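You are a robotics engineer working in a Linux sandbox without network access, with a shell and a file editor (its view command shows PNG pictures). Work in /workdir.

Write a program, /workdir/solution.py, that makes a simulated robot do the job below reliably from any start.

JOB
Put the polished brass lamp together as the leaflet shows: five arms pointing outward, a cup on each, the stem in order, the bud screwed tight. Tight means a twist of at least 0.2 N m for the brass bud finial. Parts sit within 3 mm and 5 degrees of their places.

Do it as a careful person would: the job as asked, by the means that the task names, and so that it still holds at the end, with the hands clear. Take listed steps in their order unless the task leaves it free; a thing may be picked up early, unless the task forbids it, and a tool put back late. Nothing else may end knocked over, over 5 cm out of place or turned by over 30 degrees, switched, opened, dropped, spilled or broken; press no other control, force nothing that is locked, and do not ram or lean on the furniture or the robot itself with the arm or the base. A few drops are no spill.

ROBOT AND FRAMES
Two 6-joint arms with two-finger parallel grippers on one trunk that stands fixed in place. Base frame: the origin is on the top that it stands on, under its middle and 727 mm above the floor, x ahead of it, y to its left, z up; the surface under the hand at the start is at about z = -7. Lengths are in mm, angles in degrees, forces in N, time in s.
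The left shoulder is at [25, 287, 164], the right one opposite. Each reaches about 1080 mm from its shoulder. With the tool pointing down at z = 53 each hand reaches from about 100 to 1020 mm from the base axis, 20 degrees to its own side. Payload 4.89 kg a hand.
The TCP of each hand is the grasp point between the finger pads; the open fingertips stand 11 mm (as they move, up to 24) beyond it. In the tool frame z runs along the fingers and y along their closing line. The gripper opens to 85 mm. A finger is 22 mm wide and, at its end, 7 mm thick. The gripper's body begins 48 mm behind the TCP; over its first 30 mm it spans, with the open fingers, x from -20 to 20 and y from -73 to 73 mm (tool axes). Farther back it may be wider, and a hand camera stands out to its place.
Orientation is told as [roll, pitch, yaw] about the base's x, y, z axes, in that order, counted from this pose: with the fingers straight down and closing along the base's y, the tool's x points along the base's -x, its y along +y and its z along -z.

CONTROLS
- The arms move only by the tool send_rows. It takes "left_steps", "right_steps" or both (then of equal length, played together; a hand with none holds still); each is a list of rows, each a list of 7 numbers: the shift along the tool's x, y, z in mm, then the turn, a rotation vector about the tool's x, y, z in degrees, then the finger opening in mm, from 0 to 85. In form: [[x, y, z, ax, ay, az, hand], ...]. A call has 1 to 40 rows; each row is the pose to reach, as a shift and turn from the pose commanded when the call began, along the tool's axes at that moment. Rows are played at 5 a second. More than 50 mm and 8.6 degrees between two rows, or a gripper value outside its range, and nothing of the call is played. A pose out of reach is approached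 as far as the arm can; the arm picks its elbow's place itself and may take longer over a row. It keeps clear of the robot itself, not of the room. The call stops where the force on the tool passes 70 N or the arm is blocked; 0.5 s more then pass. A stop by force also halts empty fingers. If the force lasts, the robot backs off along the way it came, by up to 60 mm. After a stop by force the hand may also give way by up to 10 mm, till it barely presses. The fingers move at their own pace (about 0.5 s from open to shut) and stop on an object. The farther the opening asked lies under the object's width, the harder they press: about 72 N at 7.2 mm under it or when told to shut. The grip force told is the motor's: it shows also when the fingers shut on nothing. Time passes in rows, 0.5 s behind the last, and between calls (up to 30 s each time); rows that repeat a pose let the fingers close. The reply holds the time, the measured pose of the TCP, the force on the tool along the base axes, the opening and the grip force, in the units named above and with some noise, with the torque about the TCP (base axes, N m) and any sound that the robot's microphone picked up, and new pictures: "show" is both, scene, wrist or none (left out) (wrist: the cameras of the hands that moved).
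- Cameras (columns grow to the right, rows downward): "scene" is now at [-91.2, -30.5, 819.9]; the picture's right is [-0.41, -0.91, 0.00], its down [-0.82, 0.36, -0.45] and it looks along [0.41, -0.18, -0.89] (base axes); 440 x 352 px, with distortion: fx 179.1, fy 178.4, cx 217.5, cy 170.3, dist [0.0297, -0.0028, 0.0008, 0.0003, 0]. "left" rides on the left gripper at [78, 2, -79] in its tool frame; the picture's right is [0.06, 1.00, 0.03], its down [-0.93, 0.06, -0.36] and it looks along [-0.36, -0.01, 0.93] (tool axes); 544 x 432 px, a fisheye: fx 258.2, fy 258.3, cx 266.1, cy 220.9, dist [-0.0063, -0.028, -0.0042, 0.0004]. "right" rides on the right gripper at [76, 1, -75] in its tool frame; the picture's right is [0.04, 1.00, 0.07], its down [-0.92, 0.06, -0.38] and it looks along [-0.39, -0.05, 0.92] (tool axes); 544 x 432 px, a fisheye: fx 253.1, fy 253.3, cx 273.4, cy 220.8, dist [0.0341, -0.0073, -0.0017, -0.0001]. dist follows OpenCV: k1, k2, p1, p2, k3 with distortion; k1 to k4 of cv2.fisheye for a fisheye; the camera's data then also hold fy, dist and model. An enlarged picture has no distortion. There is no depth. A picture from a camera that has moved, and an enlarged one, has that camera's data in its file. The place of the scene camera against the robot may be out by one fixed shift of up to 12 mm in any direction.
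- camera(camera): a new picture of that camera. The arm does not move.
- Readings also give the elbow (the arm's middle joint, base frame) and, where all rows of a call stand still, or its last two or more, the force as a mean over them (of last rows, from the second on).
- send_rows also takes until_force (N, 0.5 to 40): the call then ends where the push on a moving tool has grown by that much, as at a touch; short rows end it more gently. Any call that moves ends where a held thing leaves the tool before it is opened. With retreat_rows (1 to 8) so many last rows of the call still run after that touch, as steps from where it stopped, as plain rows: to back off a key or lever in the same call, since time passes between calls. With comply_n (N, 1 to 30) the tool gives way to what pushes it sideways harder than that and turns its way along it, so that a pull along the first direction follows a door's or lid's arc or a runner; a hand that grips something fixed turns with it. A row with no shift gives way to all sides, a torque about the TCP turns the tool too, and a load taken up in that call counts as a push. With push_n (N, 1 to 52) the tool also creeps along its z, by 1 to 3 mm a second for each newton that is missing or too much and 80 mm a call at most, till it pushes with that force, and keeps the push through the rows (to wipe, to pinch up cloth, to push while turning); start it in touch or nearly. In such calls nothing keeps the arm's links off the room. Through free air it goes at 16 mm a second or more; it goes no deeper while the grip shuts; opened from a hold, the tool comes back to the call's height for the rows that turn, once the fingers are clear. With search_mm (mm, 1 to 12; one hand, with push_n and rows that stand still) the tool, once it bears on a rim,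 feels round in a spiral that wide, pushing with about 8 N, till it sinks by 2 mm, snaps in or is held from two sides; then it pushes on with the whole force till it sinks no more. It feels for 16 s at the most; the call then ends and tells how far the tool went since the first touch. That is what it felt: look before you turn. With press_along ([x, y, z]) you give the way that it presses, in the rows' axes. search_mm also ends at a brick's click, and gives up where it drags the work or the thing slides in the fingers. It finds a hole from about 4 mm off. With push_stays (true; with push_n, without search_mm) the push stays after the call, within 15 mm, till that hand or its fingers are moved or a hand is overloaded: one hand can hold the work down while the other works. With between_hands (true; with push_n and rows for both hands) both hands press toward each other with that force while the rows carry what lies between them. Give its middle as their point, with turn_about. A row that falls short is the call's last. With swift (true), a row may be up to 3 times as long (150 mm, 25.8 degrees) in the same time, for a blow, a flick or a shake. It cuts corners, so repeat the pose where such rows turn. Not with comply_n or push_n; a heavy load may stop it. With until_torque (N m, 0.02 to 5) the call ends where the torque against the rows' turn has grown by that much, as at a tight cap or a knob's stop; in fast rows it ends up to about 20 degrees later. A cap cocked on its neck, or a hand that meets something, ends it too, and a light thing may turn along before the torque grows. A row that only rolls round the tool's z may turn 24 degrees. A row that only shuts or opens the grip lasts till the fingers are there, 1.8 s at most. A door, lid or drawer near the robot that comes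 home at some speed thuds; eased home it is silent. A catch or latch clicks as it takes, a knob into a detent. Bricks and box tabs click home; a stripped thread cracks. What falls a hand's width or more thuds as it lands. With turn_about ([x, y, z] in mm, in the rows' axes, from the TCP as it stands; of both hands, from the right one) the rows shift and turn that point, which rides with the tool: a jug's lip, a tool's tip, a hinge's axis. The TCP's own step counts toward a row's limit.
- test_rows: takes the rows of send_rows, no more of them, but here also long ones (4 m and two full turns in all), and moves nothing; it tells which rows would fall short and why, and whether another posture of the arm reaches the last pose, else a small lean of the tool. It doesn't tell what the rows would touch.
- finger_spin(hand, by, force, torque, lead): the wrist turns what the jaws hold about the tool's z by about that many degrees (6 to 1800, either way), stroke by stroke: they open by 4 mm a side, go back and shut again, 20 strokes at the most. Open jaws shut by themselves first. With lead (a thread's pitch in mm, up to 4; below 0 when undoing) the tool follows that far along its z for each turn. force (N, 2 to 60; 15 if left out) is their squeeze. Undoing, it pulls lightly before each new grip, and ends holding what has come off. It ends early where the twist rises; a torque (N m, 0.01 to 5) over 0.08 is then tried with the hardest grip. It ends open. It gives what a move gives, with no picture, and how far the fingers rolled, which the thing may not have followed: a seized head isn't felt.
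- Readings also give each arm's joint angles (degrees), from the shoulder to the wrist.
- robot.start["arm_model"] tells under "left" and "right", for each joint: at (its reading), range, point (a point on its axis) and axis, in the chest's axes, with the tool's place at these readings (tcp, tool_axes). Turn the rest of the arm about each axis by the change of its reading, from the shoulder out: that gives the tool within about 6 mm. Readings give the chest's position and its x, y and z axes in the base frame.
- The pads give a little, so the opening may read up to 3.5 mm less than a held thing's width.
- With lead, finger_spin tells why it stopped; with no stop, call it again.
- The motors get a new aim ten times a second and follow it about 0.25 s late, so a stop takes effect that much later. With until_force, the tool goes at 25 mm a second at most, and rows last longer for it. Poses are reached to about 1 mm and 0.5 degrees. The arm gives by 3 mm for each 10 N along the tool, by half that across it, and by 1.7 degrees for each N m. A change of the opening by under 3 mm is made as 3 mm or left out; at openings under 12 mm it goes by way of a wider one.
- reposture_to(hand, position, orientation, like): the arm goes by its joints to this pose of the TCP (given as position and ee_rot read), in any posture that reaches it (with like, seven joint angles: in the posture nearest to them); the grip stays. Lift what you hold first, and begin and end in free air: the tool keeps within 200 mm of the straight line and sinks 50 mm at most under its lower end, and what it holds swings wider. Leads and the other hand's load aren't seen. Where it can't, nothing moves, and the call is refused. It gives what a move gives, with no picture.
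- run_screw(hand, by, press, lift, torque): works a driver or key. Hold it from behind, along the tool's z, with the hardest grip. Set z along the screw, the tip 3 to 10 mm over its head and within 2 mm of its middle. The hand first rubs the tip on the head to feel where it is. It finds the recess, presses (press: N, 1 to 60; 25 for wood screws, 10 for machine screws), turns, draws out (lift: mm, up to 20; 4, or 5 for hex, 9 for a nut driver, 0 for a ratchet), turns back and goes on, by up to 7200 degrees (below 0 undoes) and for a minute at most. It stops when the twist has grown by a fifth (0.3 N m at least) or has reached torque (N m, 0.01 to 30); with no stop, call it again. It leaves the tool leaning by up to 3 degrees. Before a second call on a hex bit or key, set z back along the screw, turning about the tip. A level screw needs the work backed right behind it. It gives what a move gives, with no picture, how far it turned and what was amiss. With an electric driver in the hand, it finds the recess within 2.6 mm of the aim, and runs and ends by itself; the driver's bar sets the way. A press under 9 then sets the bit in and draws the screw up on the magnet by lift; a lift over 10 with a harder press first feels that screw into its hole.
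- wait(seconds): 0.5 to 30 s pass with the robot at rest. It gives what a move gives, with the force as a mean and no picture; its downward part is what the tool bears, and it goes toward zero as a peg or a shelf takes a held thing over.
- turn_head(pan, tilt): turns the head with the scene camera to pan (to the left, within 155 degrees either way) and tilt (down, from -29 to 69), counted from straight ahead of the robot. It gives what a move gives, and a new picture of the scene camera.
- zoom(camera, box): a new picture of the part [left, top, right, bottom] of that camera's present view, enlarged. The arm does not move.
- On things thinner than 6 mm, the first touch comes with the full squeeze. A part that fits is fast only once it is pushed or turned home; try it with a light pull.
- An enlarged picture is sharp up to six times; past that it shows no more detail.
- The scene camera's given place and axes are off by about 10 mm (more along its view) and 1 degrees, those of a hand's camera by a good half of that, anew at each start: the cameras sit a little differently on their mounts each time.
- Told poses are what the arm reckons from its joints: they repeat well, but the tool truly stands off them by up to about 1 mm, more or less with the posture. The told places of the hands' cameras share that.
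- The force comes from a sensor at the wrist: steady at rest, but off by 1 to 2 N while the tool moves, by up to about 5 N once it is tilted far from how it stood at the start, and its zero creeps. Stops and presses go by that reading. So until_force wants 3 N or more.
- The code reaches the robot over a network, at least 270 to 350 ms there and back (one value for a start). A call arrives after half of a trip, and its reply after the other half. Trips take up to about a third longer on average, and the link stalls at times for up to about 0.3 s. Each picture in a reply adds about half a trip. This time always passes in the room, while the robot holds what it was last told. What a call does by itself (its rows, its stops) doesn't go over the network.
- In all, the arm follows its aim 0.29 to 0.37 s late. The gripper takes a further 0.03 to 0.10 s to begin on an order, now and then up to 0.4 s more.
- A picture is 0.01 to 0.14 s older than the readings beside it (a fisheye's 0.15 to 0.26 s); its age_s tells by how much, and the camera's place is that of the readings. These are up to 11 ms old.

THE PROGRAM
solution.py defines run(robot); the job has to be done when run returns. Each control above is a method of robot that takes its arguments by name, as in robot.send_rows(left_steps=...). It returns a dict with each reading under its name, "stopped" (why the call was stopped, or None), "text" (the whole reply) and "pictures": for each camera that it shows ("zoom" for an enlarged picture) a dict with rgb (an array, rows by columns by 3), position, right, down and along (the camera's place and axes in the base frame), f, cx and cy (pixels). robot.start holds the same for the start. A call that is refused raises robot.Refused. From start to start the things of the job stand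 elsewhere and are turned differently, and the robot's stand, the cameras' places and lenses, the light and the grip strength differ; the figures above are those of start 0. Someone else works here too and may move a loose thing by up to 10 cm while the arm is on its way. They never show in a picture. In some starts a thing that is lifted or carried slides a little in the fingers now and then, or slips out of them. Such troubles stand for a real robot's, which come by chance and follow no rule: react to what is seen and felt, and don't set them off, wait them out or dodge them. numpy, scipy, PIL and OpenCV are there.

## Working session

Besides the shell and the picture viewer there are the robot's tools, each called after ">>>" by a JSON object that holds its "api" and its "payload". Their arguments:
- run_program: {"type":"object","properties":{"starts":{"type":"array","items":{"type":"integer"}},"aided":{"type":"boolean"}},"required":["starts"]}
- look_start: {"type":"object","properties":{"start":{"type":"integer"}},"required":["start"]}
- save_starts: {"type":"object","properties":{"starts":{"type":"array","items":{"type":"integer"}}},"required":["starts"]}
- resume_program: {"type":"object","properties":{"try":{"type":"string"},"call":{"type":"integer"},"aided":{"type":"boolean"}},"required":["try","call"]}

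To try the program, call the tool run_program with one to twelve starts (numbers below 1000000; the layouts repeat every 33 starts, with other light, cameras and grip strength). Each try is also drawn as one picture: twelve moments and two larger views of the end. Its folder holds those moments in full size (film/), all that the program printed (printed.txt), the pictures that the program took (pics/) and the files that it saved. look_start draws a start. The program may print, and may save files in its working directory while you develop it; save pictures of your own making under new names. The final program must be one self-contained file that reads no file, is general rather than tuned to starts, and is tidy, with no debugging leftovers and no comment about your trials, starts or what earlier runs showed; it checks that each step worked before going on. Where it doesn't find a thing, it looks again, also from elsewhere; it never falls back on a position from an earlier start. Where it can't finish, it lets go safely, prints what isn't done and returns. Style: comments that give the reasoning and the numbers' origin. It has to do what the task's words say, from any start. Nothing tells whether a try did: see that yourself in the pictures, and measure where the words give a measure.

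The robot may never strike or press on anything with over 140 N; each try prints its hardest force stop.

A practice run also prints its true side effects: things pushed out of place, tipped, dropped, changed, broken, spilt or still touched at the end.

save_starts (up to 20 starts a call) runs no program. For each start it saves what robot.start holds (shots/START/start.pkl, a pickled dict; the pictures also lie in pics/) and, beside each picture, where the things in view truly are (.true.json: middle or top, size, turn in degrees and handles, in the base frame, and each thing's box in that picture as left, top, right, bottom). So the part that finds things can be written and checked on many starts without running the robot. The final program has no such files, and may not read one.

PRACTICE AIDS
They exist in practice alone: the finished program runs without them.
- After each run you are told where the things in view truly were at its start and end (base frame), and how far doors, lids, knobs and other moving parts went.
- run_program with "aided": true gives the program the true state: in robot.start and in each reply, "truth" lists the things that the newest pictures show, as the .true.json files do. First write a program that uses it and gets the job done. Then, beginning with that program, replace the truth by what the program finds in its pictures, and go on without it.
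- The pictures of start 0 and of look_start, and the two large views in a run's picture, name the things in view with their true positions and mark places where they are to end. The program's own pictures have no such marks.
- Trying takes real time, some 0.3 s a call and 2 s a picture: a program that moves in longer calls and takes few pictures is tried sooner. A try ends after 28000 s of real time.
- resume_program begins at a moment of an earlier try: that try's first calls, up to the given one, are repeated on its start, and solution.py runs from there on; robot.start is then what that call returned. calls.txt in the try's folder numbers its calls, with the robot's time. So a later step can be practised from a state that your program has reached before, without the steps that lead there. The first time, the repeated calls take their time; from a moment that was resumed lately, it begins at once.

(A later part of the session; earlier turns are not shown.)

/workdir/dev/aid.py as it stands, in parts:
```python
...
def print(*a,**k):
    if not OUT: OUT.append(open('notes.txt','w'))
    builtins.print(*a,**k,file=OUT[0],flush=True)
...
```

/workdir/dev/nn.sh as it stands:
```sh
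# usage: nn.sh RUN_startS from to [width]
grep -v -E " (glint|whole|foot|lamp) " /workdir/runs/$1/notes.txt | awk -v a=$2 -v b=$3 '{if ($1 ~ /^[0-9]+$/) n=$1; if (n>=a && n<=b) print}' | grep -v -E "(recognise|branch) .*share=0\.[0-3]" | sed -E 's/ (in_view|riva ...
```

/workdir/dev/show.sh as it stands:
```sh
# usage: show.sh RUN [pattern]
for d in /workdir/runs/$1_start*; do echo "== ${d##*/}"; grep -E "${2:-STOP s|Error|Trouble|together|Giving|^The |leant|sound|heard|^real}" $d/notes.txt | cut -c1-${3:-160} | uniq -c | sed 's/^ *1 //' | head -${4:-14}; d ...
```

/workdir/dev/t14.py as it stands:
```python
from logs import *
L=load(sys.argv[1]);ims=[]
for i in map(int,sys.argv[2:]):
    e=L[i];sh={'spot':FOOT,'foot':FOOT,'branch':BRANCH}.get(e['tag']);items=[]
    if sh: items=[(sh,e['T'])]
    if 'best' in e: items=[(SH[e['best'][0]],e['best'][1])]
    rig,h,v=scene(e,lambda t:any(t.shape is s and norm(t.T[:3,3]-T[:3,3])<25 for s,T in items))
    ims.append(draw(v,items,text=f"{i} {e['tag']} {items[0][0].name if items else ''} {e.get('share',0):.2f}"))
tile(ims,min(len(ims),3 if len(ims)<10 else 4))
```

>>> {"api": "run_program", "payload": {"starts": [66,68,69,72,74,80,82,94], "aided": true}}

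```text
start 66: the program ran to its end; ended at 1535 s after 603 calls; force stops 0; side effects: none; picture: runs/034_start66/film.png
truly, at the start (base frame, mm): branch lamp foot middle [312.0, -113.0, 135.0], turned -118.0 degrees; brass lamp arm middle [189.0, 70.0, 39.0], turned 90.0 degrees; brass lamp arm middle [245.0, 70.0, 39.0], turned 90.0 degrees; brass lamp arm middle [301.0, 69.0, 39.0], turned 90.0 degrees; brass lamp arm middle [357.0, 69.0, 39.0], turned 90.0 degrees; brass lamp arm middle [413.0, 69.0, 39.0], turned 90.0 degrees; small oil cup middle [47.0, 184.0, 6.0], turned -101.0 degrees; small oil cup middle [270.0, 239.0, 15.0], turned -53.0 degrees; small oil cup middle [293.0, 173.0, 15.0], turned -161.0 degrees; small oil cup middle [392.0, 243.0, 15.0], turned -122.0 degrees; small oil cup middle [393.0, 182.0, 15.0], turned -177.0 degrees; brass bell piece middle [164.0, -576.0, 13.0], turned 83.0 degrees; brass ball piece middle [499.0, -265.0, 7.0], turned 95.0 degrees; brass column middle [226.0, -324.0, 28.0], turned -26.0 degrees; large oil bowl middle [364.0, -490.0, 19.0], turned 18.0 degrees; brass collar middle [251.0, -240.0, 10.0], turned 11.0 degrees
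truly, at the end (base frame, mm): branch lamp foot middle [313.0, -113.0, 135.0], turned -118.0 degrees; brass lamp arm middle [325.0, -45.0, 103.0], turned 80.0 degrees; brass lamp arm middle [382.0, -104.0, 103.0], turned 8.0 degrees; brass lamp arm middle [343.0, -176.0, 103.0], turned -64.0 degrees; brass lamp arm middle [263.0, -161.0, 103.0], turned -136.0 degrees; brass lamp arm middle [251.0, -80.0, 103.0], turned 152.0 degrees; small oil cup middle [359.0, -208.0, 130.0], turned 144.0 degrees; small oil cup middle [237.0, -187.0, 130.0], turned 170.0 degrees; small oil cup middle [220.0, -63.0, 130.0], turned 145.0 degrees; small oil cup middle [417.0, -100.0, 130.0], turned -164.0 degrees; small oil cup middle [332.0, -10.0, 130.0], turned 38.0 degrees; brass bell piece middle [313.0, -113.0, 113.0], turned -105.0 degrees; brass ball piece middle [313.0, -114.0, 140.0], turned 145.0 degrees; brass column middle [313.0, -114.0, 180.0], turned 75.0 degrees; large oil bowl middle [312.0, -113.0, 223.0], turned -95.0 degrees; brass collar middle [313.0, -113.0, 248.0], turned -33.0 degrees

start 68: the program ran to its end; ended at 1499 s after 551 calls; force stops 0; side effects: none; picture: runs/034_start68/film.png
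truly, at the start (base frame, mm): branch lamp foot middle [325.0, -5.0, 142.0], turned -80.0 degrees; brass lamp arm middle [192.0, 222.0, 46.0], turned 92.0 degrees; brass lamp arm middle [248.0, 225.0, 45.0], turned 92.0 degrees; brass lamp arm middle [304.0, 227.0, 46.0], turned 92.0 degrees; brass lamp arm middle [360.0, 229.0, 46.0], turned 92.0 degrees; brass lamp arm middle [415.0, 231.0, 46.0], turned 92.0 degrees; small oil cup middle [75.0, 297.0, 12.0], turned 157.0 degrees; small oil cup middle [193.0, -368.0, 21.0], turned 28.0 degrees; small oil cup middle [326.0, 403.0, 21.0], turned 21.0 degrees; small oil cup middle [412.0, 386.0, 21.0], turned 26.0 degrees; small oil cup middle [285.0, 304.0, 21.0], turned -112.0 degrees; brass bell piece middle [355.0, 140.0, 21.0], turned 52.0 degrees; brass ball piece middle [206.0, 98.0, 22.0], turned 131.0 degrees; brass column middle [317.0, -259.0, 34.0], turned 131.0 degrees; large oil bowl middle [420.0, -350.0, 25.0], turned -98.0 degrees; brass collar middle [197.0, 1.0, 16.0], turned -13.0 degrees
truly, at the end (base frame, mm): branch lamp foot middle [325.0, -6.0, 142.0], turned -80.0 degrees; brass lamp arm middle [293.0, 56.0, 110.0], turned 118.0 degrees; brass lamp arm middle [256.0, -17.0, 110.0], turned -170.0 degrees; brass lamp arm middle [315.0, -74.0, 110.0], turned -98.0 degrees; brass lamp arm middle [387.0, -37.0, 110.0], turned -26.0 degrees; brass lamp arm middle [373.0, 44.0, 110.0], turned 46.0 degrees; small oil cup middle [276.0, 87.0, 137.0], turned -85.0 degrees; small oil cup middle [398.0, 70.0, 137.0], turned 28.0 degrees; small oil cup middle [310.0, -110.0, 137.0], turned -5.0 degrees; small oil cup middle [221.0, -24.0, 137.0], turned -103.0 degrees; small oil cup middle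 [419.0, -52.0, 137.0], turned -43.0 degrees; brass bell piece middle [325.0, -5.0, 119.0], turned -133.0 degrees; brass ball piece middle [324.0, -5.0, 146.0], turned -74.0 degrees; large oil bowl middle [325.0, -5.0, 229.0], turned -44.0 degrees; brass collar middle [325.0, -5.0, 254.0], turned -3.0 degrees; brass bud finial middle [325.0, -6.0, 294.0], turned -134.0 degrees

start 69: the program ran to its end; ended at 1645 s after 628 calls; force stops 0; side effects: none; picture: runs/034_start69/film.png
truly, at the start (base frame, mm): branch lamp foot middle [314.0, -148.0, 136.0], turned 17.0 degrees; brass lamp arm middle [159.0, 102.0, 40.0], turned 97.0 degrees; brass lamp arm middle [214.0, 109.0, 40.0], turned 97.0 degrees; brass lamp arm middle [270.0, 116.0, 40.0], turned 97.0 degrees; brass lamp arm middle [325.0, 123.0, 40.0], turned 97.0 degrees; brass lamp arm middle [381.0, 130.0, 40.0], turned 97.0 degrees; small oil cup middle [55.0, 187.0, 7.0], turned -37.0 degrees; small oil cup middle [253.0, 284.0, 16.0], turned 54.0 degrees; small oil cup middle [416.0, -48.0, 16.0], turned 131.0 degrees; small oil cup middle [346.0, 282.0, 16.0], turned -107.0 degrees; small oil cup middle [310.0, -15.0, 16.0], turned -4.0 degrees; brass bell piece middle [174.0, -384.0, 14.0], turned -29.0 degrees; brass ball piece middle [166.0, -63.0, 17.0], turned -98.0 degrees; brass column middle [325.0, -396.0, 29.0], turned 50.0 degrees; large oil bowl middle [455.0, -473.0, 20.0], turned -178.0 degrees; brass collar middle [181.0, -145.0, 11.0], turned -83.0 degrees
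truly, at the end (base frame, mm): branch lamp foot middle [314.0, -148.0, 136.0], turned 17.0 degrees; brass lamp arm middle [336.0, -82.0, 104.0], turned 71.0 degrees; brass lamp arm middle [383.0, -149.0, 104.0], turned -1.0 degrees; brass lamp arm middle [334.0, -214.0, 104.0], turned -73.0 degrees; brass lamp arm middle [256.0, -187.0, 104.0], turned -145.0 degrees; brass lamp arm middle [258.0, -105.0, 104.0], turned 143.0 degrees; small oil cup middle [419.0, -149.0, 131.0], turned 81.0 degrees; small oil cup middle [349.0, -48.0, 131.0], turned -21.0 degrees; small oil cup middle [344.0, -248.0, 131.0], turned 135.0 degrees; small oil cup middle [230.0, -84.0, 131.0], turned 180.0 degrees; small oil cup middle [227.0, -208.0, 131.0], turned 64.0 degrees; brass bell piece middle [314.0, -147.0, 114.0], turned -141.0 degrees; brass ball piece middle [314.0, -147.0, 141.0], turned 155.0 degrees; brass column middle [313.0, -148.0, 181.0], turned 134.0 degrees; large oil bowl middle [314.0, -147.0, 223.0], turned -80.0 degrees; brass collar middle [314.0, -147.0, 248.0], turned -75.0 degrees

start 72: the program ran to its end; ended at 1372 s after 681 calls; force stops 0; side effects: none; picture: runs/034_start72/film.png
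truly, at the start (base frame, mm): branch lamp foot middle [263.0, 510.0, 135.0], turned 79.0 degrees; brass lamp arm middle [310.0, 766.0, 39.0], turned 76.0 degrees; brass lamp arm middle [365.0, 752.0, 39.0], turned 76.0 degrees; brass lamp arm middle [419.0, 738.0, 39.0], turned 76.0 degrees; brass lamp arm middle [473.0, 725.0, 39.0], turned 76.0 degrees; brass lamp arm middle [528.0, 711.0, 39.0], turned 76.0 degrees; small oil cup middle [170.0, 883.0, 6.0], turned 113.0 degrees; small oil cup middle [412.0, 879.0, 15.0], turned -2.0 degrees; small oil cup middle [173.0, 275.0, 15.0], turned -76.0 degrees; small oil cup middle [499.0, 918.0, 8.0], turned 144.0 degrees; small oil cup middle [568.0, 839.0, 15.0], turned -72.0 degrees; brass bell piece middle [271.0, 675.0, 15.0], turned -129.0 degrees; brass ball piece middle [550.0, 555.0, 7.0], turned 60.0 degrees; brass column middle [244.0, 138.0, 28.0], turned -130.0 degrees; large oil bowl middle [357.0, 173.0, 19.0], turned -1.0 degrees; brass collar middle [262.0, 168.0, 10.0], turned 150.0 degrees
truly, at the end (base frame, mm): branch lamp foot middle [412.0, 554.0, 135.0], turned 81.0 degrees; brass lamp arm middle [310.0, 766.0, 39.0], turned 76.0 degrees; brass lamp arm middle [431.0, 94.0, 15.0], turned 90.0 degrees; brass lamp arm middle [350.0, 522.0, 103.0], turned -153.0 degrees; brass lamp arm middle [423.0, 485.0, 103.0], turned -81.0 degrees; brass lamp arm middle [480.0, 543.0, 103.0], turned -9.0 degrees; small oil cup middle [170.0, 883.0, 6.0], turned 113.0 degrees; small oil cup middle [412.0, 879.0, 15.0], turned -2.0 degrees; small oil cup middle [173.0, 275.0, 15.0], turned -76.0 degrees; small oil cup middle [499.0, 918.0, 8.0], turned 144.0 degrees; small oil cup middle [568.0,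 840.0, 15.0], turned -72.0 degrees; brass bell piece middle [271.0, 675.0, 15.0], turned -129.0 degrees; brass ball piece middle [551.0, 576.0, 10.0], turned -171.0 degrees; brass column middle [244.0, 138.0, 28.0], turned -130.0 degrees; large oil bowl middle [357.0, 173.0, 19.0], turned -1.0 degrees; brass collar middle [262.0, 168.0, 10.0], turned 150.0 degrees

start 74: the program ran to its end; ended at 1455 s after 549 calls; force stops 0; side effects: none; picture: runs/034_start74/film.png
truly, at the start (base frame, mm): branch lamp foot middle [357.0, -38.0, 137.0], turned -174.0 degrees; brass lamp arm middle [195.0, 92.0, 41.0], turned 102.0 degrees; brass lamp arm middle [250.0, 103.0, 41.0], turned 102.0 degrees; brass lamp arm middle [305.0, 114.0, 41.0], turned 102.0 degrees; brass lamp arm middle [359.0, 126.0, 41.0], turned 102.0 degrees; brass lamp arm middle [414.0, 137.0, 41.0], turned 102.0 degrees; small oil cup middle [48.0, 203.0, 8.0], turned -95.0 degrees; small oil cup middle [417.0, -175.0, 17.0], turned -38.0 degrees; small oil cup middle [355.0, 280.0, 17.0], turned -60.0 degrees; small oil cup middle [368.0, 206.0, 17.0], turned -33.0 degrees; small oil cup middle [199.0, 0.0, 17.0], turned 91.0 degrees; brass bell piece middle [311.0, -439.0, 17.0], turned -16.0 degrees; brass ball piece middle [210.0, 231.0, 18.0], turned 21.0 degrees; brass column middle [343.0, -368.0, 30.0], turned 104.0 degrees; large oil bowl middle [233.0, -275.0, 21.0], turned 157.0 degrees; brass collar middle [409.0, -495.0, 12.0], turned 124.0 degrees
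truly, at the end (base frame, mm): branch lamp foot middle [357.0, -38.0, 137.0], turned -174.0 degrees; brass lamp arm middle [349.0, 31.0, 105.0], turned 96.0 degrees; brass lamp arm middle [420.0, -9.0, 105.0], turned 24.0 degrees; brass lamp arm middle [404.0, -90.0, 105.0], turned -48.0 degrees; brass lamp arm middle [323.0, -99.0, 105.0], turned -120.0 degrees; brass lamp arm middle [289.0, -25.0, 105.0], turned 168.0 degrees; small oil cup middle [345.0, 67.0, 132.0], turned -69.0 degrees; small oil cup middle [428.0, -116.0, 132.0], turned -15.0 degrees; small oil cup middle [254.0, -17.0, 132.0], turned -172.0 degrees; small oil cup middle [453.0, 6.0, 132.0], turned -52.0 degrees; small oil cup middle [305.0, -130.0, 132.0], turned 32.0 degrees; brass bell piece middle [357.0, -39.0, 115.0], turned -151.0 degrees; brass ball piece middle [357.0, -38.0, 142.0], turned -153.0 degrees; brass column middle [357.0, -38.0, 182.0], turned -52.0 degrees; large oil bowl middle [357.0, -38.0, 224.0], turned 171.0 degrees; brass collar middle [356.0, -38.0, 249.0], turned -162.0 degrees

start 80: the program ran to its end; ended at 1547 s after 578 calls; force stops 0; side effects: none; picture: runs/034_start80/film.png
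truly, at the start (base frame, mm): branch lamp foot middle [359.0, -160.0, 139.0], turned -74.0 degrees; brass lamp arm middle [220.0, 62.0, 43.0], turned 98.0 degrees; brass lamp arm middle [276.0, 70.0, 43.0], turned 98.0 degrees; brass lamp arm middle [331.0, 77.0, 43.0], turned 98.0 degrees; brass lamp arm middle [387.0, 85.0, 43.0], turned 98.0 degrees; brass lamp arm middle [442.0, 93.0, 43.0], turned 98.0 degrees; small oil cup middle [104.0, 146.0, 10.0], turned -121.0 degrees; small oil cup middle [157.0, 76.0, 12.0], turned -152.0 degrees; small oil cup middle [317.0, 187.0, 19.0], turned -9.0 degrees; small oil cup middle [381.0, 204.0, 19.0], turned 8.0 degrees; small oil cup middle [450.0, -75.0, 19.0], turned -36.0 degrees; brass bell piece middle [198.0, -447.0, 10.0], turned -147.0 degrees; brass ball piece middle [442.0, 237.0, 20.0], turned -12.0 degrees; brass column middle [371.0, -471.0, 32.0], turned 134.0 degrees; large oil bowl middle [242.0, -330.0, 23.0], turned 65.0 degrees; brass collar middle [369.0, -55.0, 14.0], turned -23.0 degrees
truly, at the end (base frame, mm): branch lamp foot middle [359.0, -160.0, 139.0], turned -74.0 degrees; brass lamp arm middle [401.0, -105.0, 107.0], turned 52.0 degrees; brass lamp arm middle [425.0, -184.0, 107.0], turned -20.0 degrees; brass lamp arm middle [357.0, -230.0, 107.0], turned -92.0 degrees; brass lamp arm middle [293.0, -180.0, 107.0], turned -164.0 degrees; brass lamp arm middle [320.0, -103.0, 107.0], turned 124.0 degrees; small oil cup middle [458.0, -196.0, 134.0], turned -149.0 degrees; small oil cup middle [299.0, -73.0, 134.0], turned -2.0 degrees; small oil cup middle [423.0, -77.0, 134.0], turned -33.0 degrees; small oil cup middle [357.0, -266.0, 134.0], turned 46.0 degrees; small oil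 cup middle [257.0, -190.0, 134.0], turned 151.0 degrees; brass bell piece middle [360.0, -160.0, 116.0], turned -83.0 degrees; brass ball piece middle [359.0, -160.0, 143.0], turned -151.0 degrees; brass column middle [360.0, -160.0, 183.0], turned 132.0 degrees; large oil bowl middle [359.0, -160.0, 226.0], turned 109.0 degrees; brass collar middle [359.0, -160.0, 251.0], turned -31.0 degrees

start 82: the program ran to its end; ended at 1312 s after 492 calls; force stops 0; side effects: none; picture: runs/034_start82/film.png
truly, at the start (base frame, mm): branch lamp foot middle [312.0, -58.0, 137.0], turned -66.0 degrees; brass lamp arm middle [171.0, 86.0, 41.0], turned 102.0 degrees; brass lamp arm middle [226.0, 97.0, 41.0], turned 102.0 degrees; brass lamp arm middle [280.0, 109.0, 41.0], turned 102.0 degrees; brass lamp arm middle [335.0, 122.0, 41.0], turned 102.0 degrees; brass lamp arm middle [390.0, 133.0, 41.0], turned 102.0 degrees; small oil cup middle [73.0, 213.0, 10.0], turned 152.0 degrees; small oil cup middle [204.0, 211.0, 17.0], turned 118.0 degrees; small oil cup middle [374.0, 303.0, 17.0], turned -131.0 degrees; small oil cup middle [287.0, 276.0, 17.0], turned -149.0 degrees; small oil cup middle [460.0, -230.0, 17.0], turned -9.0 degrees; brass bell piece middle [251.0, -380.0, 17.0], turned -152.0 degrees; brass ball piece middle [322.0, 204.0, 18.0], turned 34.0 degrees; brass column middle [329.0, -436.0, 30.0], turned 117.0 degrees; large oil bowl middle [364.0, -502.0, 21.0], turned -167.0 degrees; brass collar middle [343.0, -235.0, 12.0], turned 135.0 degrees
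truly, at the end (base frame, mm): branch lamp foot middle [312.0, -58.0, 137.0], turned -66.0 degrees; brass lamp arm middle [347.0, 2.0, 105.0], turned 60.0 degrees; brass lamp arm middle [380.0, -73.0, 105.0], turned -12.0 degrees; brass lamp arm middle [319.0, -127.0, 105.0], turned -84.0 degrees; brass lamp arm middle [248.0, -86.0, 105.0], turned -156.0 degrees; brass lamp arm middle [266.0, -6.0, 105.0], turned 132.0 degrees; small oil cup middle [242.0, 21.0, 132.0], turned -36.0 degrees; small oil cup middle [322.0, -163.0, 132.0], turned -25.0 degrees; small oil cup middle [415.0, -81.0, 132.0], turned 47.0 degrees; small oil cup middle [215.0, -100.0, 132.0], turned 6.0 degrees; small oil cup middle [365.0, 33.0, 132.0], turned 3.0 degrees; brass ball piece middle [312.0, -58.0, 142.0], turned -131.0 degrees; large oil bowl middle [312.0, -58.0, 225.0], turned -88.0 degrees; brass collar middle [312.0, -57.0, 249.0], turned 163.0 degrees; brass bud finial middle [312.0, -58.0, 289.0], turned 10.0 degrees

start 94: the program ran to its end; ended at 1540 s after 566 calls; force stops 0; side effects: none; picture: runs/034_start94/film.png
truly, at the start (base frame, mm): branch lamp foot middle [341.0, 19.0, 138.0], turned -93.0 degrees; brass lamp arm middle [212.0, 232.0, 41.0], turned 91.0 degrees; brass lamp arm middle [268.0, 233.0, 41.0], turned 91.0 degrees; brass lamp arm middle [324.0, 234.0, 41.0], turned 91.0 degrees; brass lamp arm middle [380.0, 234.0, 42.0], turned 91.0 degrees; brass lamp arm middle [436.0, 236.0, 41.0], turned 91.0 degrees; small oil cup middle [145.0, 325.0, 11.0], turned -128.0 degrees; small oil cup middle [255.0, 385.0, 17.0], turned -5.0 degrees; small oil cup middle [212.0, 99.0, 17.0], turned -128.0 degrees; small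 oil cup middle [230.0, -246.0, 17.0], turned 49.0 degrees; small oil cup middle [369.0, 316.0, 17.0], turned 159.0 degrees; brass bell piece middle [329.0, 397.0, 17.0], turned -46.0 degrees; brass ball piece middle [494.0, -81.0, 13.0], turned 123.0 degrees; brass column middle [288.0, -392.0, 30.0], turned -159.0 degrees; large oil bowl middle [474.0, -265.0, 21.0], turned -63.0 degrees; brass collar middle [184.0, 22.0, 12.0], turned 130.0 degrees
truly, at the end (base frame, mm): branch lamp foot middle [342.0, 19.0, 138.0], turned -93.0 degrees; brass lamp arm middle [324.0, 87.0, 106.0], turned 105.0 degrees; brass lamp arm middle [272.0, 23.0, 106.0], turned 177.0 degrees; brass lamp arm middle [318.0, -46.0, 106.0], turned -111.0 degrees; brass lamp arm middle [396.0, -24.0, 106.0], turned -39.0 degrees; brass lamp arm middle [400.0, 58.0, 106.0], turned 33.0 degrees; small oil cup middle [430.0, 78.0, 133.0], turned -114.0 degrees; small oil cup middle [424.0, -47.0, 133.0], turned 90.0 degrees; small oil cup middle [237.0, 25.0, 133.0], turned -86.0 degrees; small oil cup middle [314.0, 121.0, 132.0], turned 144.0 degrees; small oil cup middle [305.0, -79.0, 133.0], turned -156.0 degrees; brass bell piece middle [341.0, 20.0, 115.0], turned 74.0 degrees; brass ball piece middle [342.0, 20.0, 142.0], turned -128.0 degrees; brass column middle [342.0, 20.0, 182.0], turned 65.0 degrees; large oil bowl middle [342.0, 19.0, 225.0], turned -20.0 degrees; brass collar middle [342.0, 20.0, 250.0], turned 134.0 degrees
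```

```bash
cd /workdir; sh dev/show.sh 034 "STOP s|Error|Trouble: [a-z]|Giving|^The .* was|leant" 110 24; grep -c DROPPED runs/034_start*/notes.txt | cut -d: -f2 | tr '\n' ' '; sh dev/nn.sh 034_start72 0 2000 140 | grep -v -E "recognise|branch|speed" | sed -n 4,70p | grep -v -E "gripped|again" | cut -c1-125
```

```text
== 034_start66
== 034_start68
Trouble: no free way for the left arm.
== 034_start69
Trouble: the fingers shut to 0 mm, which is not the ball's width.
== 034_start72
     13 Trouble: the lamp did not stand as was thought.
Trouble: the lamp cannot be found again.
Giving up, as it failed too often. Not put on: arm, arm, bell, ball, column, bowl, collar, bud, cup, cup, cup,
== 034_start74
Trouble: the fingers shut to 0 mm, which is not the column's width.
   STOP send_rows stopped in row 8 (right hand): the held thing left the tool; the commanded pose is now the m
Trouble: the bud slipped out of the fingers.
== 034_start80
== 034_start82
Trouble: the bud cannot be put there as it is held.
== 034_start94
Trouble: zoom was refused: the op, or a key or number that it needs.
10 10 10 1 9 9 7 8 11 44s calibrated side=right T=[262.6 510.8 1.4 t0.0 h-11.1] mount=[1.1 2.3 0.0 t1.0 h-0.1] s0.822
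46 128s lifted F=[-0.5 0.9 -34.4] z=1.36
47 145s refound foot [412.4 553.1 1.4 t0.0 h-9.2] moved=[-0.6 0.6 -0.0] s0.672
48 145s pick side=left part=ball T=[554.9 546.3 18.5 t135.0 h-60.9] cost=192 pitch=-45
Trouble: DROPPED ball from 70.
54 181s pick side=left part=arm T=[466.4 695.6 64.6 t153.7 h76.1] cost=246 pitch=-24
57 223s side arm [417.6 523.8 146.9 t0.3 h-81.2] moved=[0.0 0.5 2.3] turn=[0.0 0.2 -0.0] s0.533
58 223s held arm [418.4 523.4 145.4 t0.2 h-81.6] moved=[-0.3 -0.4 -0.8] turn=[0.3 0.1 0.2] s0.511 gap=[12.1]
60 230s peck height=0.255 offset=[0.0 0.0 0.0] F=[-1.2 -0.9 8.1]
61 243s placed arm [417.6 524.8 100.7 t1.9 h-82.5] moved=[0.9 1.4 0.4] s0.682
62 243s pick side=left part=arm T=[410.9 709.9 65.1 t152.8 h75.2] cost=344 pitch=-24
65 277s side arm [386.4 540.1 146.2 t0.4 h-153.0] moved=[0.7 0.5 1.0] turn=[-0.0 0.3 -0.0] s0.672
66 277s held arm [385.7 539.1 145.2 t0.3 h-153.4] moved=[0.0 -0.0 -0.2] turn=[0.1 0.2 0.3] s0.565 gap=[12.1]
68 284s peck height=-0.794 offset=[0.0 0.0 0.0] F=[-0.8 -1.4 7.4]
69 291s placed arm [384.8 540.6 100.3 t1.8 h-152.2] moved=[0.0 1.3 0.0] s0.616
70 291s pick side=left part=arm T=[521.1 681.6 64.6 t153.7 h76.0] cost=225 pitch=-24
73 322s side arm [440.7 548.5 145.2 t0.4 h-9.5] moved=[-0.1 0.5 0.9] turn=[-0.0 0.1 0.1] s0.617
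74 322s held arm [441.0 548.3 144.4 t0.4 h-9.6] moved=[-0.0 -0.1 -0.1] turn=[-0.0 0.1 0.3] s0.606 gap=[12.1]
76 330s peck height=-0.0639 offset=[0.0 0.0 0.0] F=[-3.1 -1.3 11.3]
77 337s placed arm [441.4 548.5 100.6 t2.4 h-7.3] moved=[-0.5 -0.0 0.3] s0.653
78 337s pick side=left part=arm T=[357.2 727.9 62.7 t135.2 h-105.5] cost=250 pitch=42
81 361s side arm [391.8 574.1 147.4 t1.1 h134.1] moved=[0.3 -0.5 3.0] turn=[-0.5 0.9 0.3] s0.541
82 361s held arm [391.9 574.6 146.0 t1.1 h133.5] moved=[1.0 -1.0 -0.3] turn=[-0.7 0.9 1.0] s0.5 gap=[12.1]
84 371s refound foot [412.0 554.2 1.5 t0.0 h-8.7] moved=[-0.3 0.8 0.0] s0.659
85 387s side arm [390.3 575.5 146.0 t0.1 h135.6] moved=[0.1 0.1 1.4] turn=[0.2 -0.0 -0.3] s0.562
86 387s held arm [390.4 575.5 144.5 t0.3 h135.4] moved=[0.0 -0.1 0.0] turn=[0.2 -0.0 -0.1] s0.5 gap=[12.1]
88 397s refound foot [412.0 554.2 1.5 t0.0 h-8.7] moved=[0.0 0.0 0.0] s0.689
89 416s side arm [354.6 713.7 112.1 t0.6 h76.2] moved=[0.3 0.2 2.2] turn=[0.1 -0.0 -0.8] s0.577
90 416s held arm [354.5 713.5 110.6 t0.4 h76.1] moved=[0.4 0.2 -0.6] turn=[0.1 -0.0 -0.6] s0.593 gap=[12.1]
91 422s peck height=17.7 offset=[0.0 0.0 0.0] F=[0.0 0.8 0.7]
92 426s peck height=17.2 offset=[0.2 0.9 0.0] F=[0.8 0.7 0.3]
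93 431s peck height=16.9 offset=[0.7 1.3 0.0] F=[0.1 0.4 0.9]
94 435s peck height=17.2 offset=[-0.2 -0.9 0.0] F=[0.2 0.5 0.8]
95 439s peck height=17.5 offset=[-0.7 0.7 0.0] F=[0.2 0.6 0.6]
96 444s peck height=16.5 offset=[0.7 -0.7 0.0] F=[0.7 1.3 0.0]
97 450s peck height=0.655 offset=[1.0 -0.1 0.0] F=[-0.7 -2.9 13.5]
98 457s pick side=left part=arm T=[357.4 726.1 63.4 t138.0 h-104.4] cost=328 pitch=42
101 478s side arm [390.5 575.9 145.4 t1.4 h134.8] moved=[-0.0 0.1 1.2] turn=[-0.2 1.1 0.2] s0.549
102 478s held arm [390.8 576.0 144.2 t1.4 h134.8] moved=[-0.3 -0.6 0.6] turn=[-0.1 1.1 0.3] s0.735 gap=[12.1]
104 484s refound foot [411.6 554.2 1.5 t0.0 h-8.8] moved=[-0.4 0.0 0.0] s0.642
105 493s side arm [389.4 576.4 145.7 t0.2 h135.1] moved=[-0.4 0.5 0.6] turn=[-0.0 0.0 0.0] s0.558
106 493s held arm [390.0 576.2 145.1 t0.1 h135.1] moved=[-0.0 -0.3 0.0] turn=[0.0 0.0 0.1] s0.718 gap=[12.1]
108 504s refound foot [411.8 554.4 1.5 t0.0 h-8.8] moved=[0.2 0.2 0.0] s0.662
109 523s side arm [353.9 712.4 112.1 t0.3 h76.1] moved=[-0.0 0.0 2.2] turn=[0.0 0.3 -0.6] s0.608
110 523s held arm [353.8 712.4 110.6 t0.3 h76.0] moved=[0.3 0.3 -0.3] turn=[-0.0 0.3 -0.4] s0.642 gap=[12.1]
111 529s peck height=17.9 offset=[0.0 0.0 0.0] F=[0.2 -0.8 0.7]
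112 533s peck height=17.9 offset=[0.1 -0.5 0.0] F=[0.2 0.6 -0.2]
113 537s peck height=17.9 offset=[0.2 0.9 0.0] F=[-0.5 -0.4 0.8]
114 542s peck height=17.9 offset=[-0.2 -0.9 0.0] F=[-0.4 -0.4 0.5]
115 546s peck height=18.1 offset=[-0.7 0.7 0.0] F=[0.2 -1.0 -0.2]
116 550s peck height=18.1 offset=[-0.6 0.1 0.0] F=[0.4 0.1 0.0]
117 557s peck height=0.8 offset=[0.7 -0.7 0.0] F=[2.7 -1.5 13.9]
118 564s pick side=left part=arm T=[357.4 726.1 63.4 t138.0 h-104.4] cost=274 pitch=42
```

```bash
cd /workdir; grep " lamp " runs/034_start72/notes.txt | grep -v Trouble | cut -c1-130 | head -8; grep refound runs/034_start72/notes.txt | tail -5 | cut -c1-130; grep -B3 -A2 "refused" runs/034_start94/notes.txt | cut -c1-200; cat runs/03[34]_start*/notes.txt runs/027_start*/notes.txt | python3 -c "
import sys,re,collections,numpy as np
D=collections.defaultdict(list)
for l in sys.stdin:
    m=re.match(r'\d+ \d+s (lamp|pin|refound|foot|spot|calibrated) .*share=([\d.]+)',l)
    if m: D[m[1]].append(float(m[2]))
for k in sorted(D): print(k,len(D[k]),np.percentile(D[k],[0,2,5,10,25,50]).round(2))
"; python3 dev/t14.py 034_start72 83 84 $(grep refound runs/034_start72/notes.txt | tail -1 | cut -d' ' -f1)
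```

```text
44 121s lamp best=foot [263.2 509.8 1.4 t0.0 h-11.4] moved=[0.59 -1.01 0.02] share=0.666 n=573
59 223s lamp best=foot [412.1 553.0 1.5 t0.0 h-9.2] moved=[-0.27 -0.14 0.10] share=0.758 n=381
67 277s lamp best=foot [411.5 552.8 1.5 t0.0 h-9.2] moved=[-0.58 -0.20 -0.04] share=0.678 n=366
75 322s lamp best=foot [412.3 553.4 1.4 t0.0 h-9.2] moved=[0.80 0.58 -0.00] share=0.728 n=344
83 361s lamp best=foot [412.4 552.9 1.5 t0.0 h-9.3] moved=[0.07 -0.46 0.02] share=0.489 n=221
87 387s lamp best=foot [412.2 553.1 1.5 t0.0 h-9.6] moved=[0.27 -1.09 0.01] share=0.508 n=218
103 478s lamp best=foot [412.3 553.1 1.5 t0.0 h-9.5] moved=[0.30 -1.05 0.01] share=0.515 n=216
107 493s lamp best=foot [412.5 553.3 1.5 t0.0 h-9.5] moved=[0.91 -0.87 0.01] share=0.481 n=226
257 1238s refound best=foot [412.3 553.9 1.5 t0.0 h-9.2] moved=[0.35 -0.31 0.01] share=0.63
261 1253s refound best=foot [412.3 553.4 1.5 t0.0 h-8.7] moved=[0.07 -0.40 -0.00] share=0.545
262 1259s refound best=foot [413.1 553.8 1.5 t0.0 h-8.8] moved=[0.86 -0.06 0.00] share=0.544
263 1265s refound best=foot [412.5 553.7 1.5 t0.0 h-8.9] moved=[0.26 -0.17 0.00] share=0.525
264 1271s refound best=foot [412.6 553.5 1.5 t0.0 h-8.7] moved=[0.29 -0.34 0.00] share=0.546
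Trouble: DROPPED collar from 46.
143 711s whole spot=[180.35 30.49 12.07]
144 711s glint score=0.0842 busy=0.134 yellow=0.457
Trouble: zoom was refused: the op, or a key or number that it needs.
145 718s whole spot=[345.98 -225.96 12.07]
146 718s glint score=0.0462 busy=0.0602 yellow=0.492
calibrated 51 [0.68 0.68 0.69 0.72 0.78 0.79]
foot 205 [0.44 0.75 0.77 0.79 0.84 0.87]
lamp 229 [0.48 0.49 0.51 0.67 0.73 0.78]
pin 80 [0.6  0.62 0.63 0.68 0.72 0.74]
refound 34 [0.52 0.54 0.54 0.56 0.63 0.66]
spot 26 [0.72 0.74 0.77 0.78 0.81 0.84]
```

View /workdir/pics/m0.png

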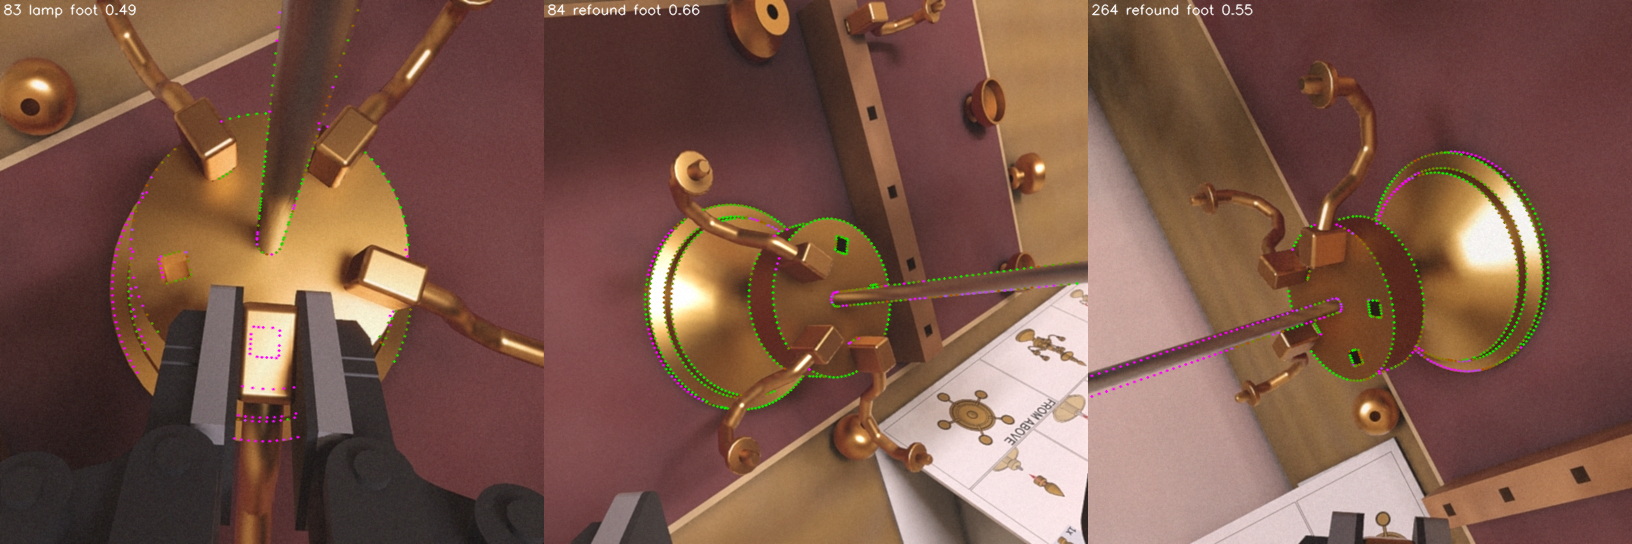

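```bash
cd /workdir && ls src dev && wc -l src/*.py && cat build.sh && cat dev/ed.py
```

```text
dev:
aid.py
base0.py
e1.py
e10.py
e11.py
e12.py
e13.py
e14.py
e15.py
e16.py
e2.py
e3.py
e4.py
e5.py
e6.py
e7.py
e8.py
e9.py
ed.py
lamp.py
logs.py
m1.py
m2.py
m3.py
mm.sh
mock.py
nn.sh
ortho.py
replay.py
show.sh
side.py
side2.py
stats.py
t1.py
t10.py
t11.py
t12.py
t13.py
t14.py
t15.py
t16.py
t17.py
t18.py
t19.py
t2.py
t20.py
t21.py
t22.py
t23.py
t24.py
t25.py
t26.py
t27.py
t28.py
t29.py
t3.py
t30.py
t31.py
t32.py
t33.py
t34.py
t4.py
t5.py
t6.py
t7.py
t8.py
t9.py
util.py
wire.py

src:
00_head.py
10_shapes.py
20_vision.py
30_body.py
40_rig.py
50_find.py
60_work.py
70_lamp.py
    90 src/00_head.py
   234 src/10_shapes.py
   222 src/20_vision.py
   102 src/30_body.py
   443 src/40_rig.py
   358 src/50_find.py
   437 src/60_work.py
   307 src/70_lamp.py
  2193 total
cd /workdir; cat src/*.py > dev/lamp.py; cat dev/lamp.py $@ > solution.py
def sub(f,a,b):
    f='/workdir/src/'+{'0':'00_head','1':'10_shapes','2':'20_vision','3':'30_body','4':'40_rig','5':'50_find','6':'60_work','7':'70_lamp'}[str(f)]+'.py'
    s=open(f).read(); assert s.count(a)==1,(f,a,s.count(a)); open(f,'w').write(s.replace(a,b))
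def between(f,a,b,new):
    """replace from the start of a up to (not including) b"""
    f='/workdir/src/'+{'0':'00_head','1':'10_shapes','2':'20_vision','3':'30_body','4':'40_rig','5':'50_find','6':'60_work','7':'70_lamp'}[str(f)]+'.py'
    s=open(f).read(); assert s.count(a)==1,(f,a,s.count(a)); i=s.index(a); j=s.index(b,i+1) if b else len(s); open(f,'w').write(s[:i]+new+s[j:])
```

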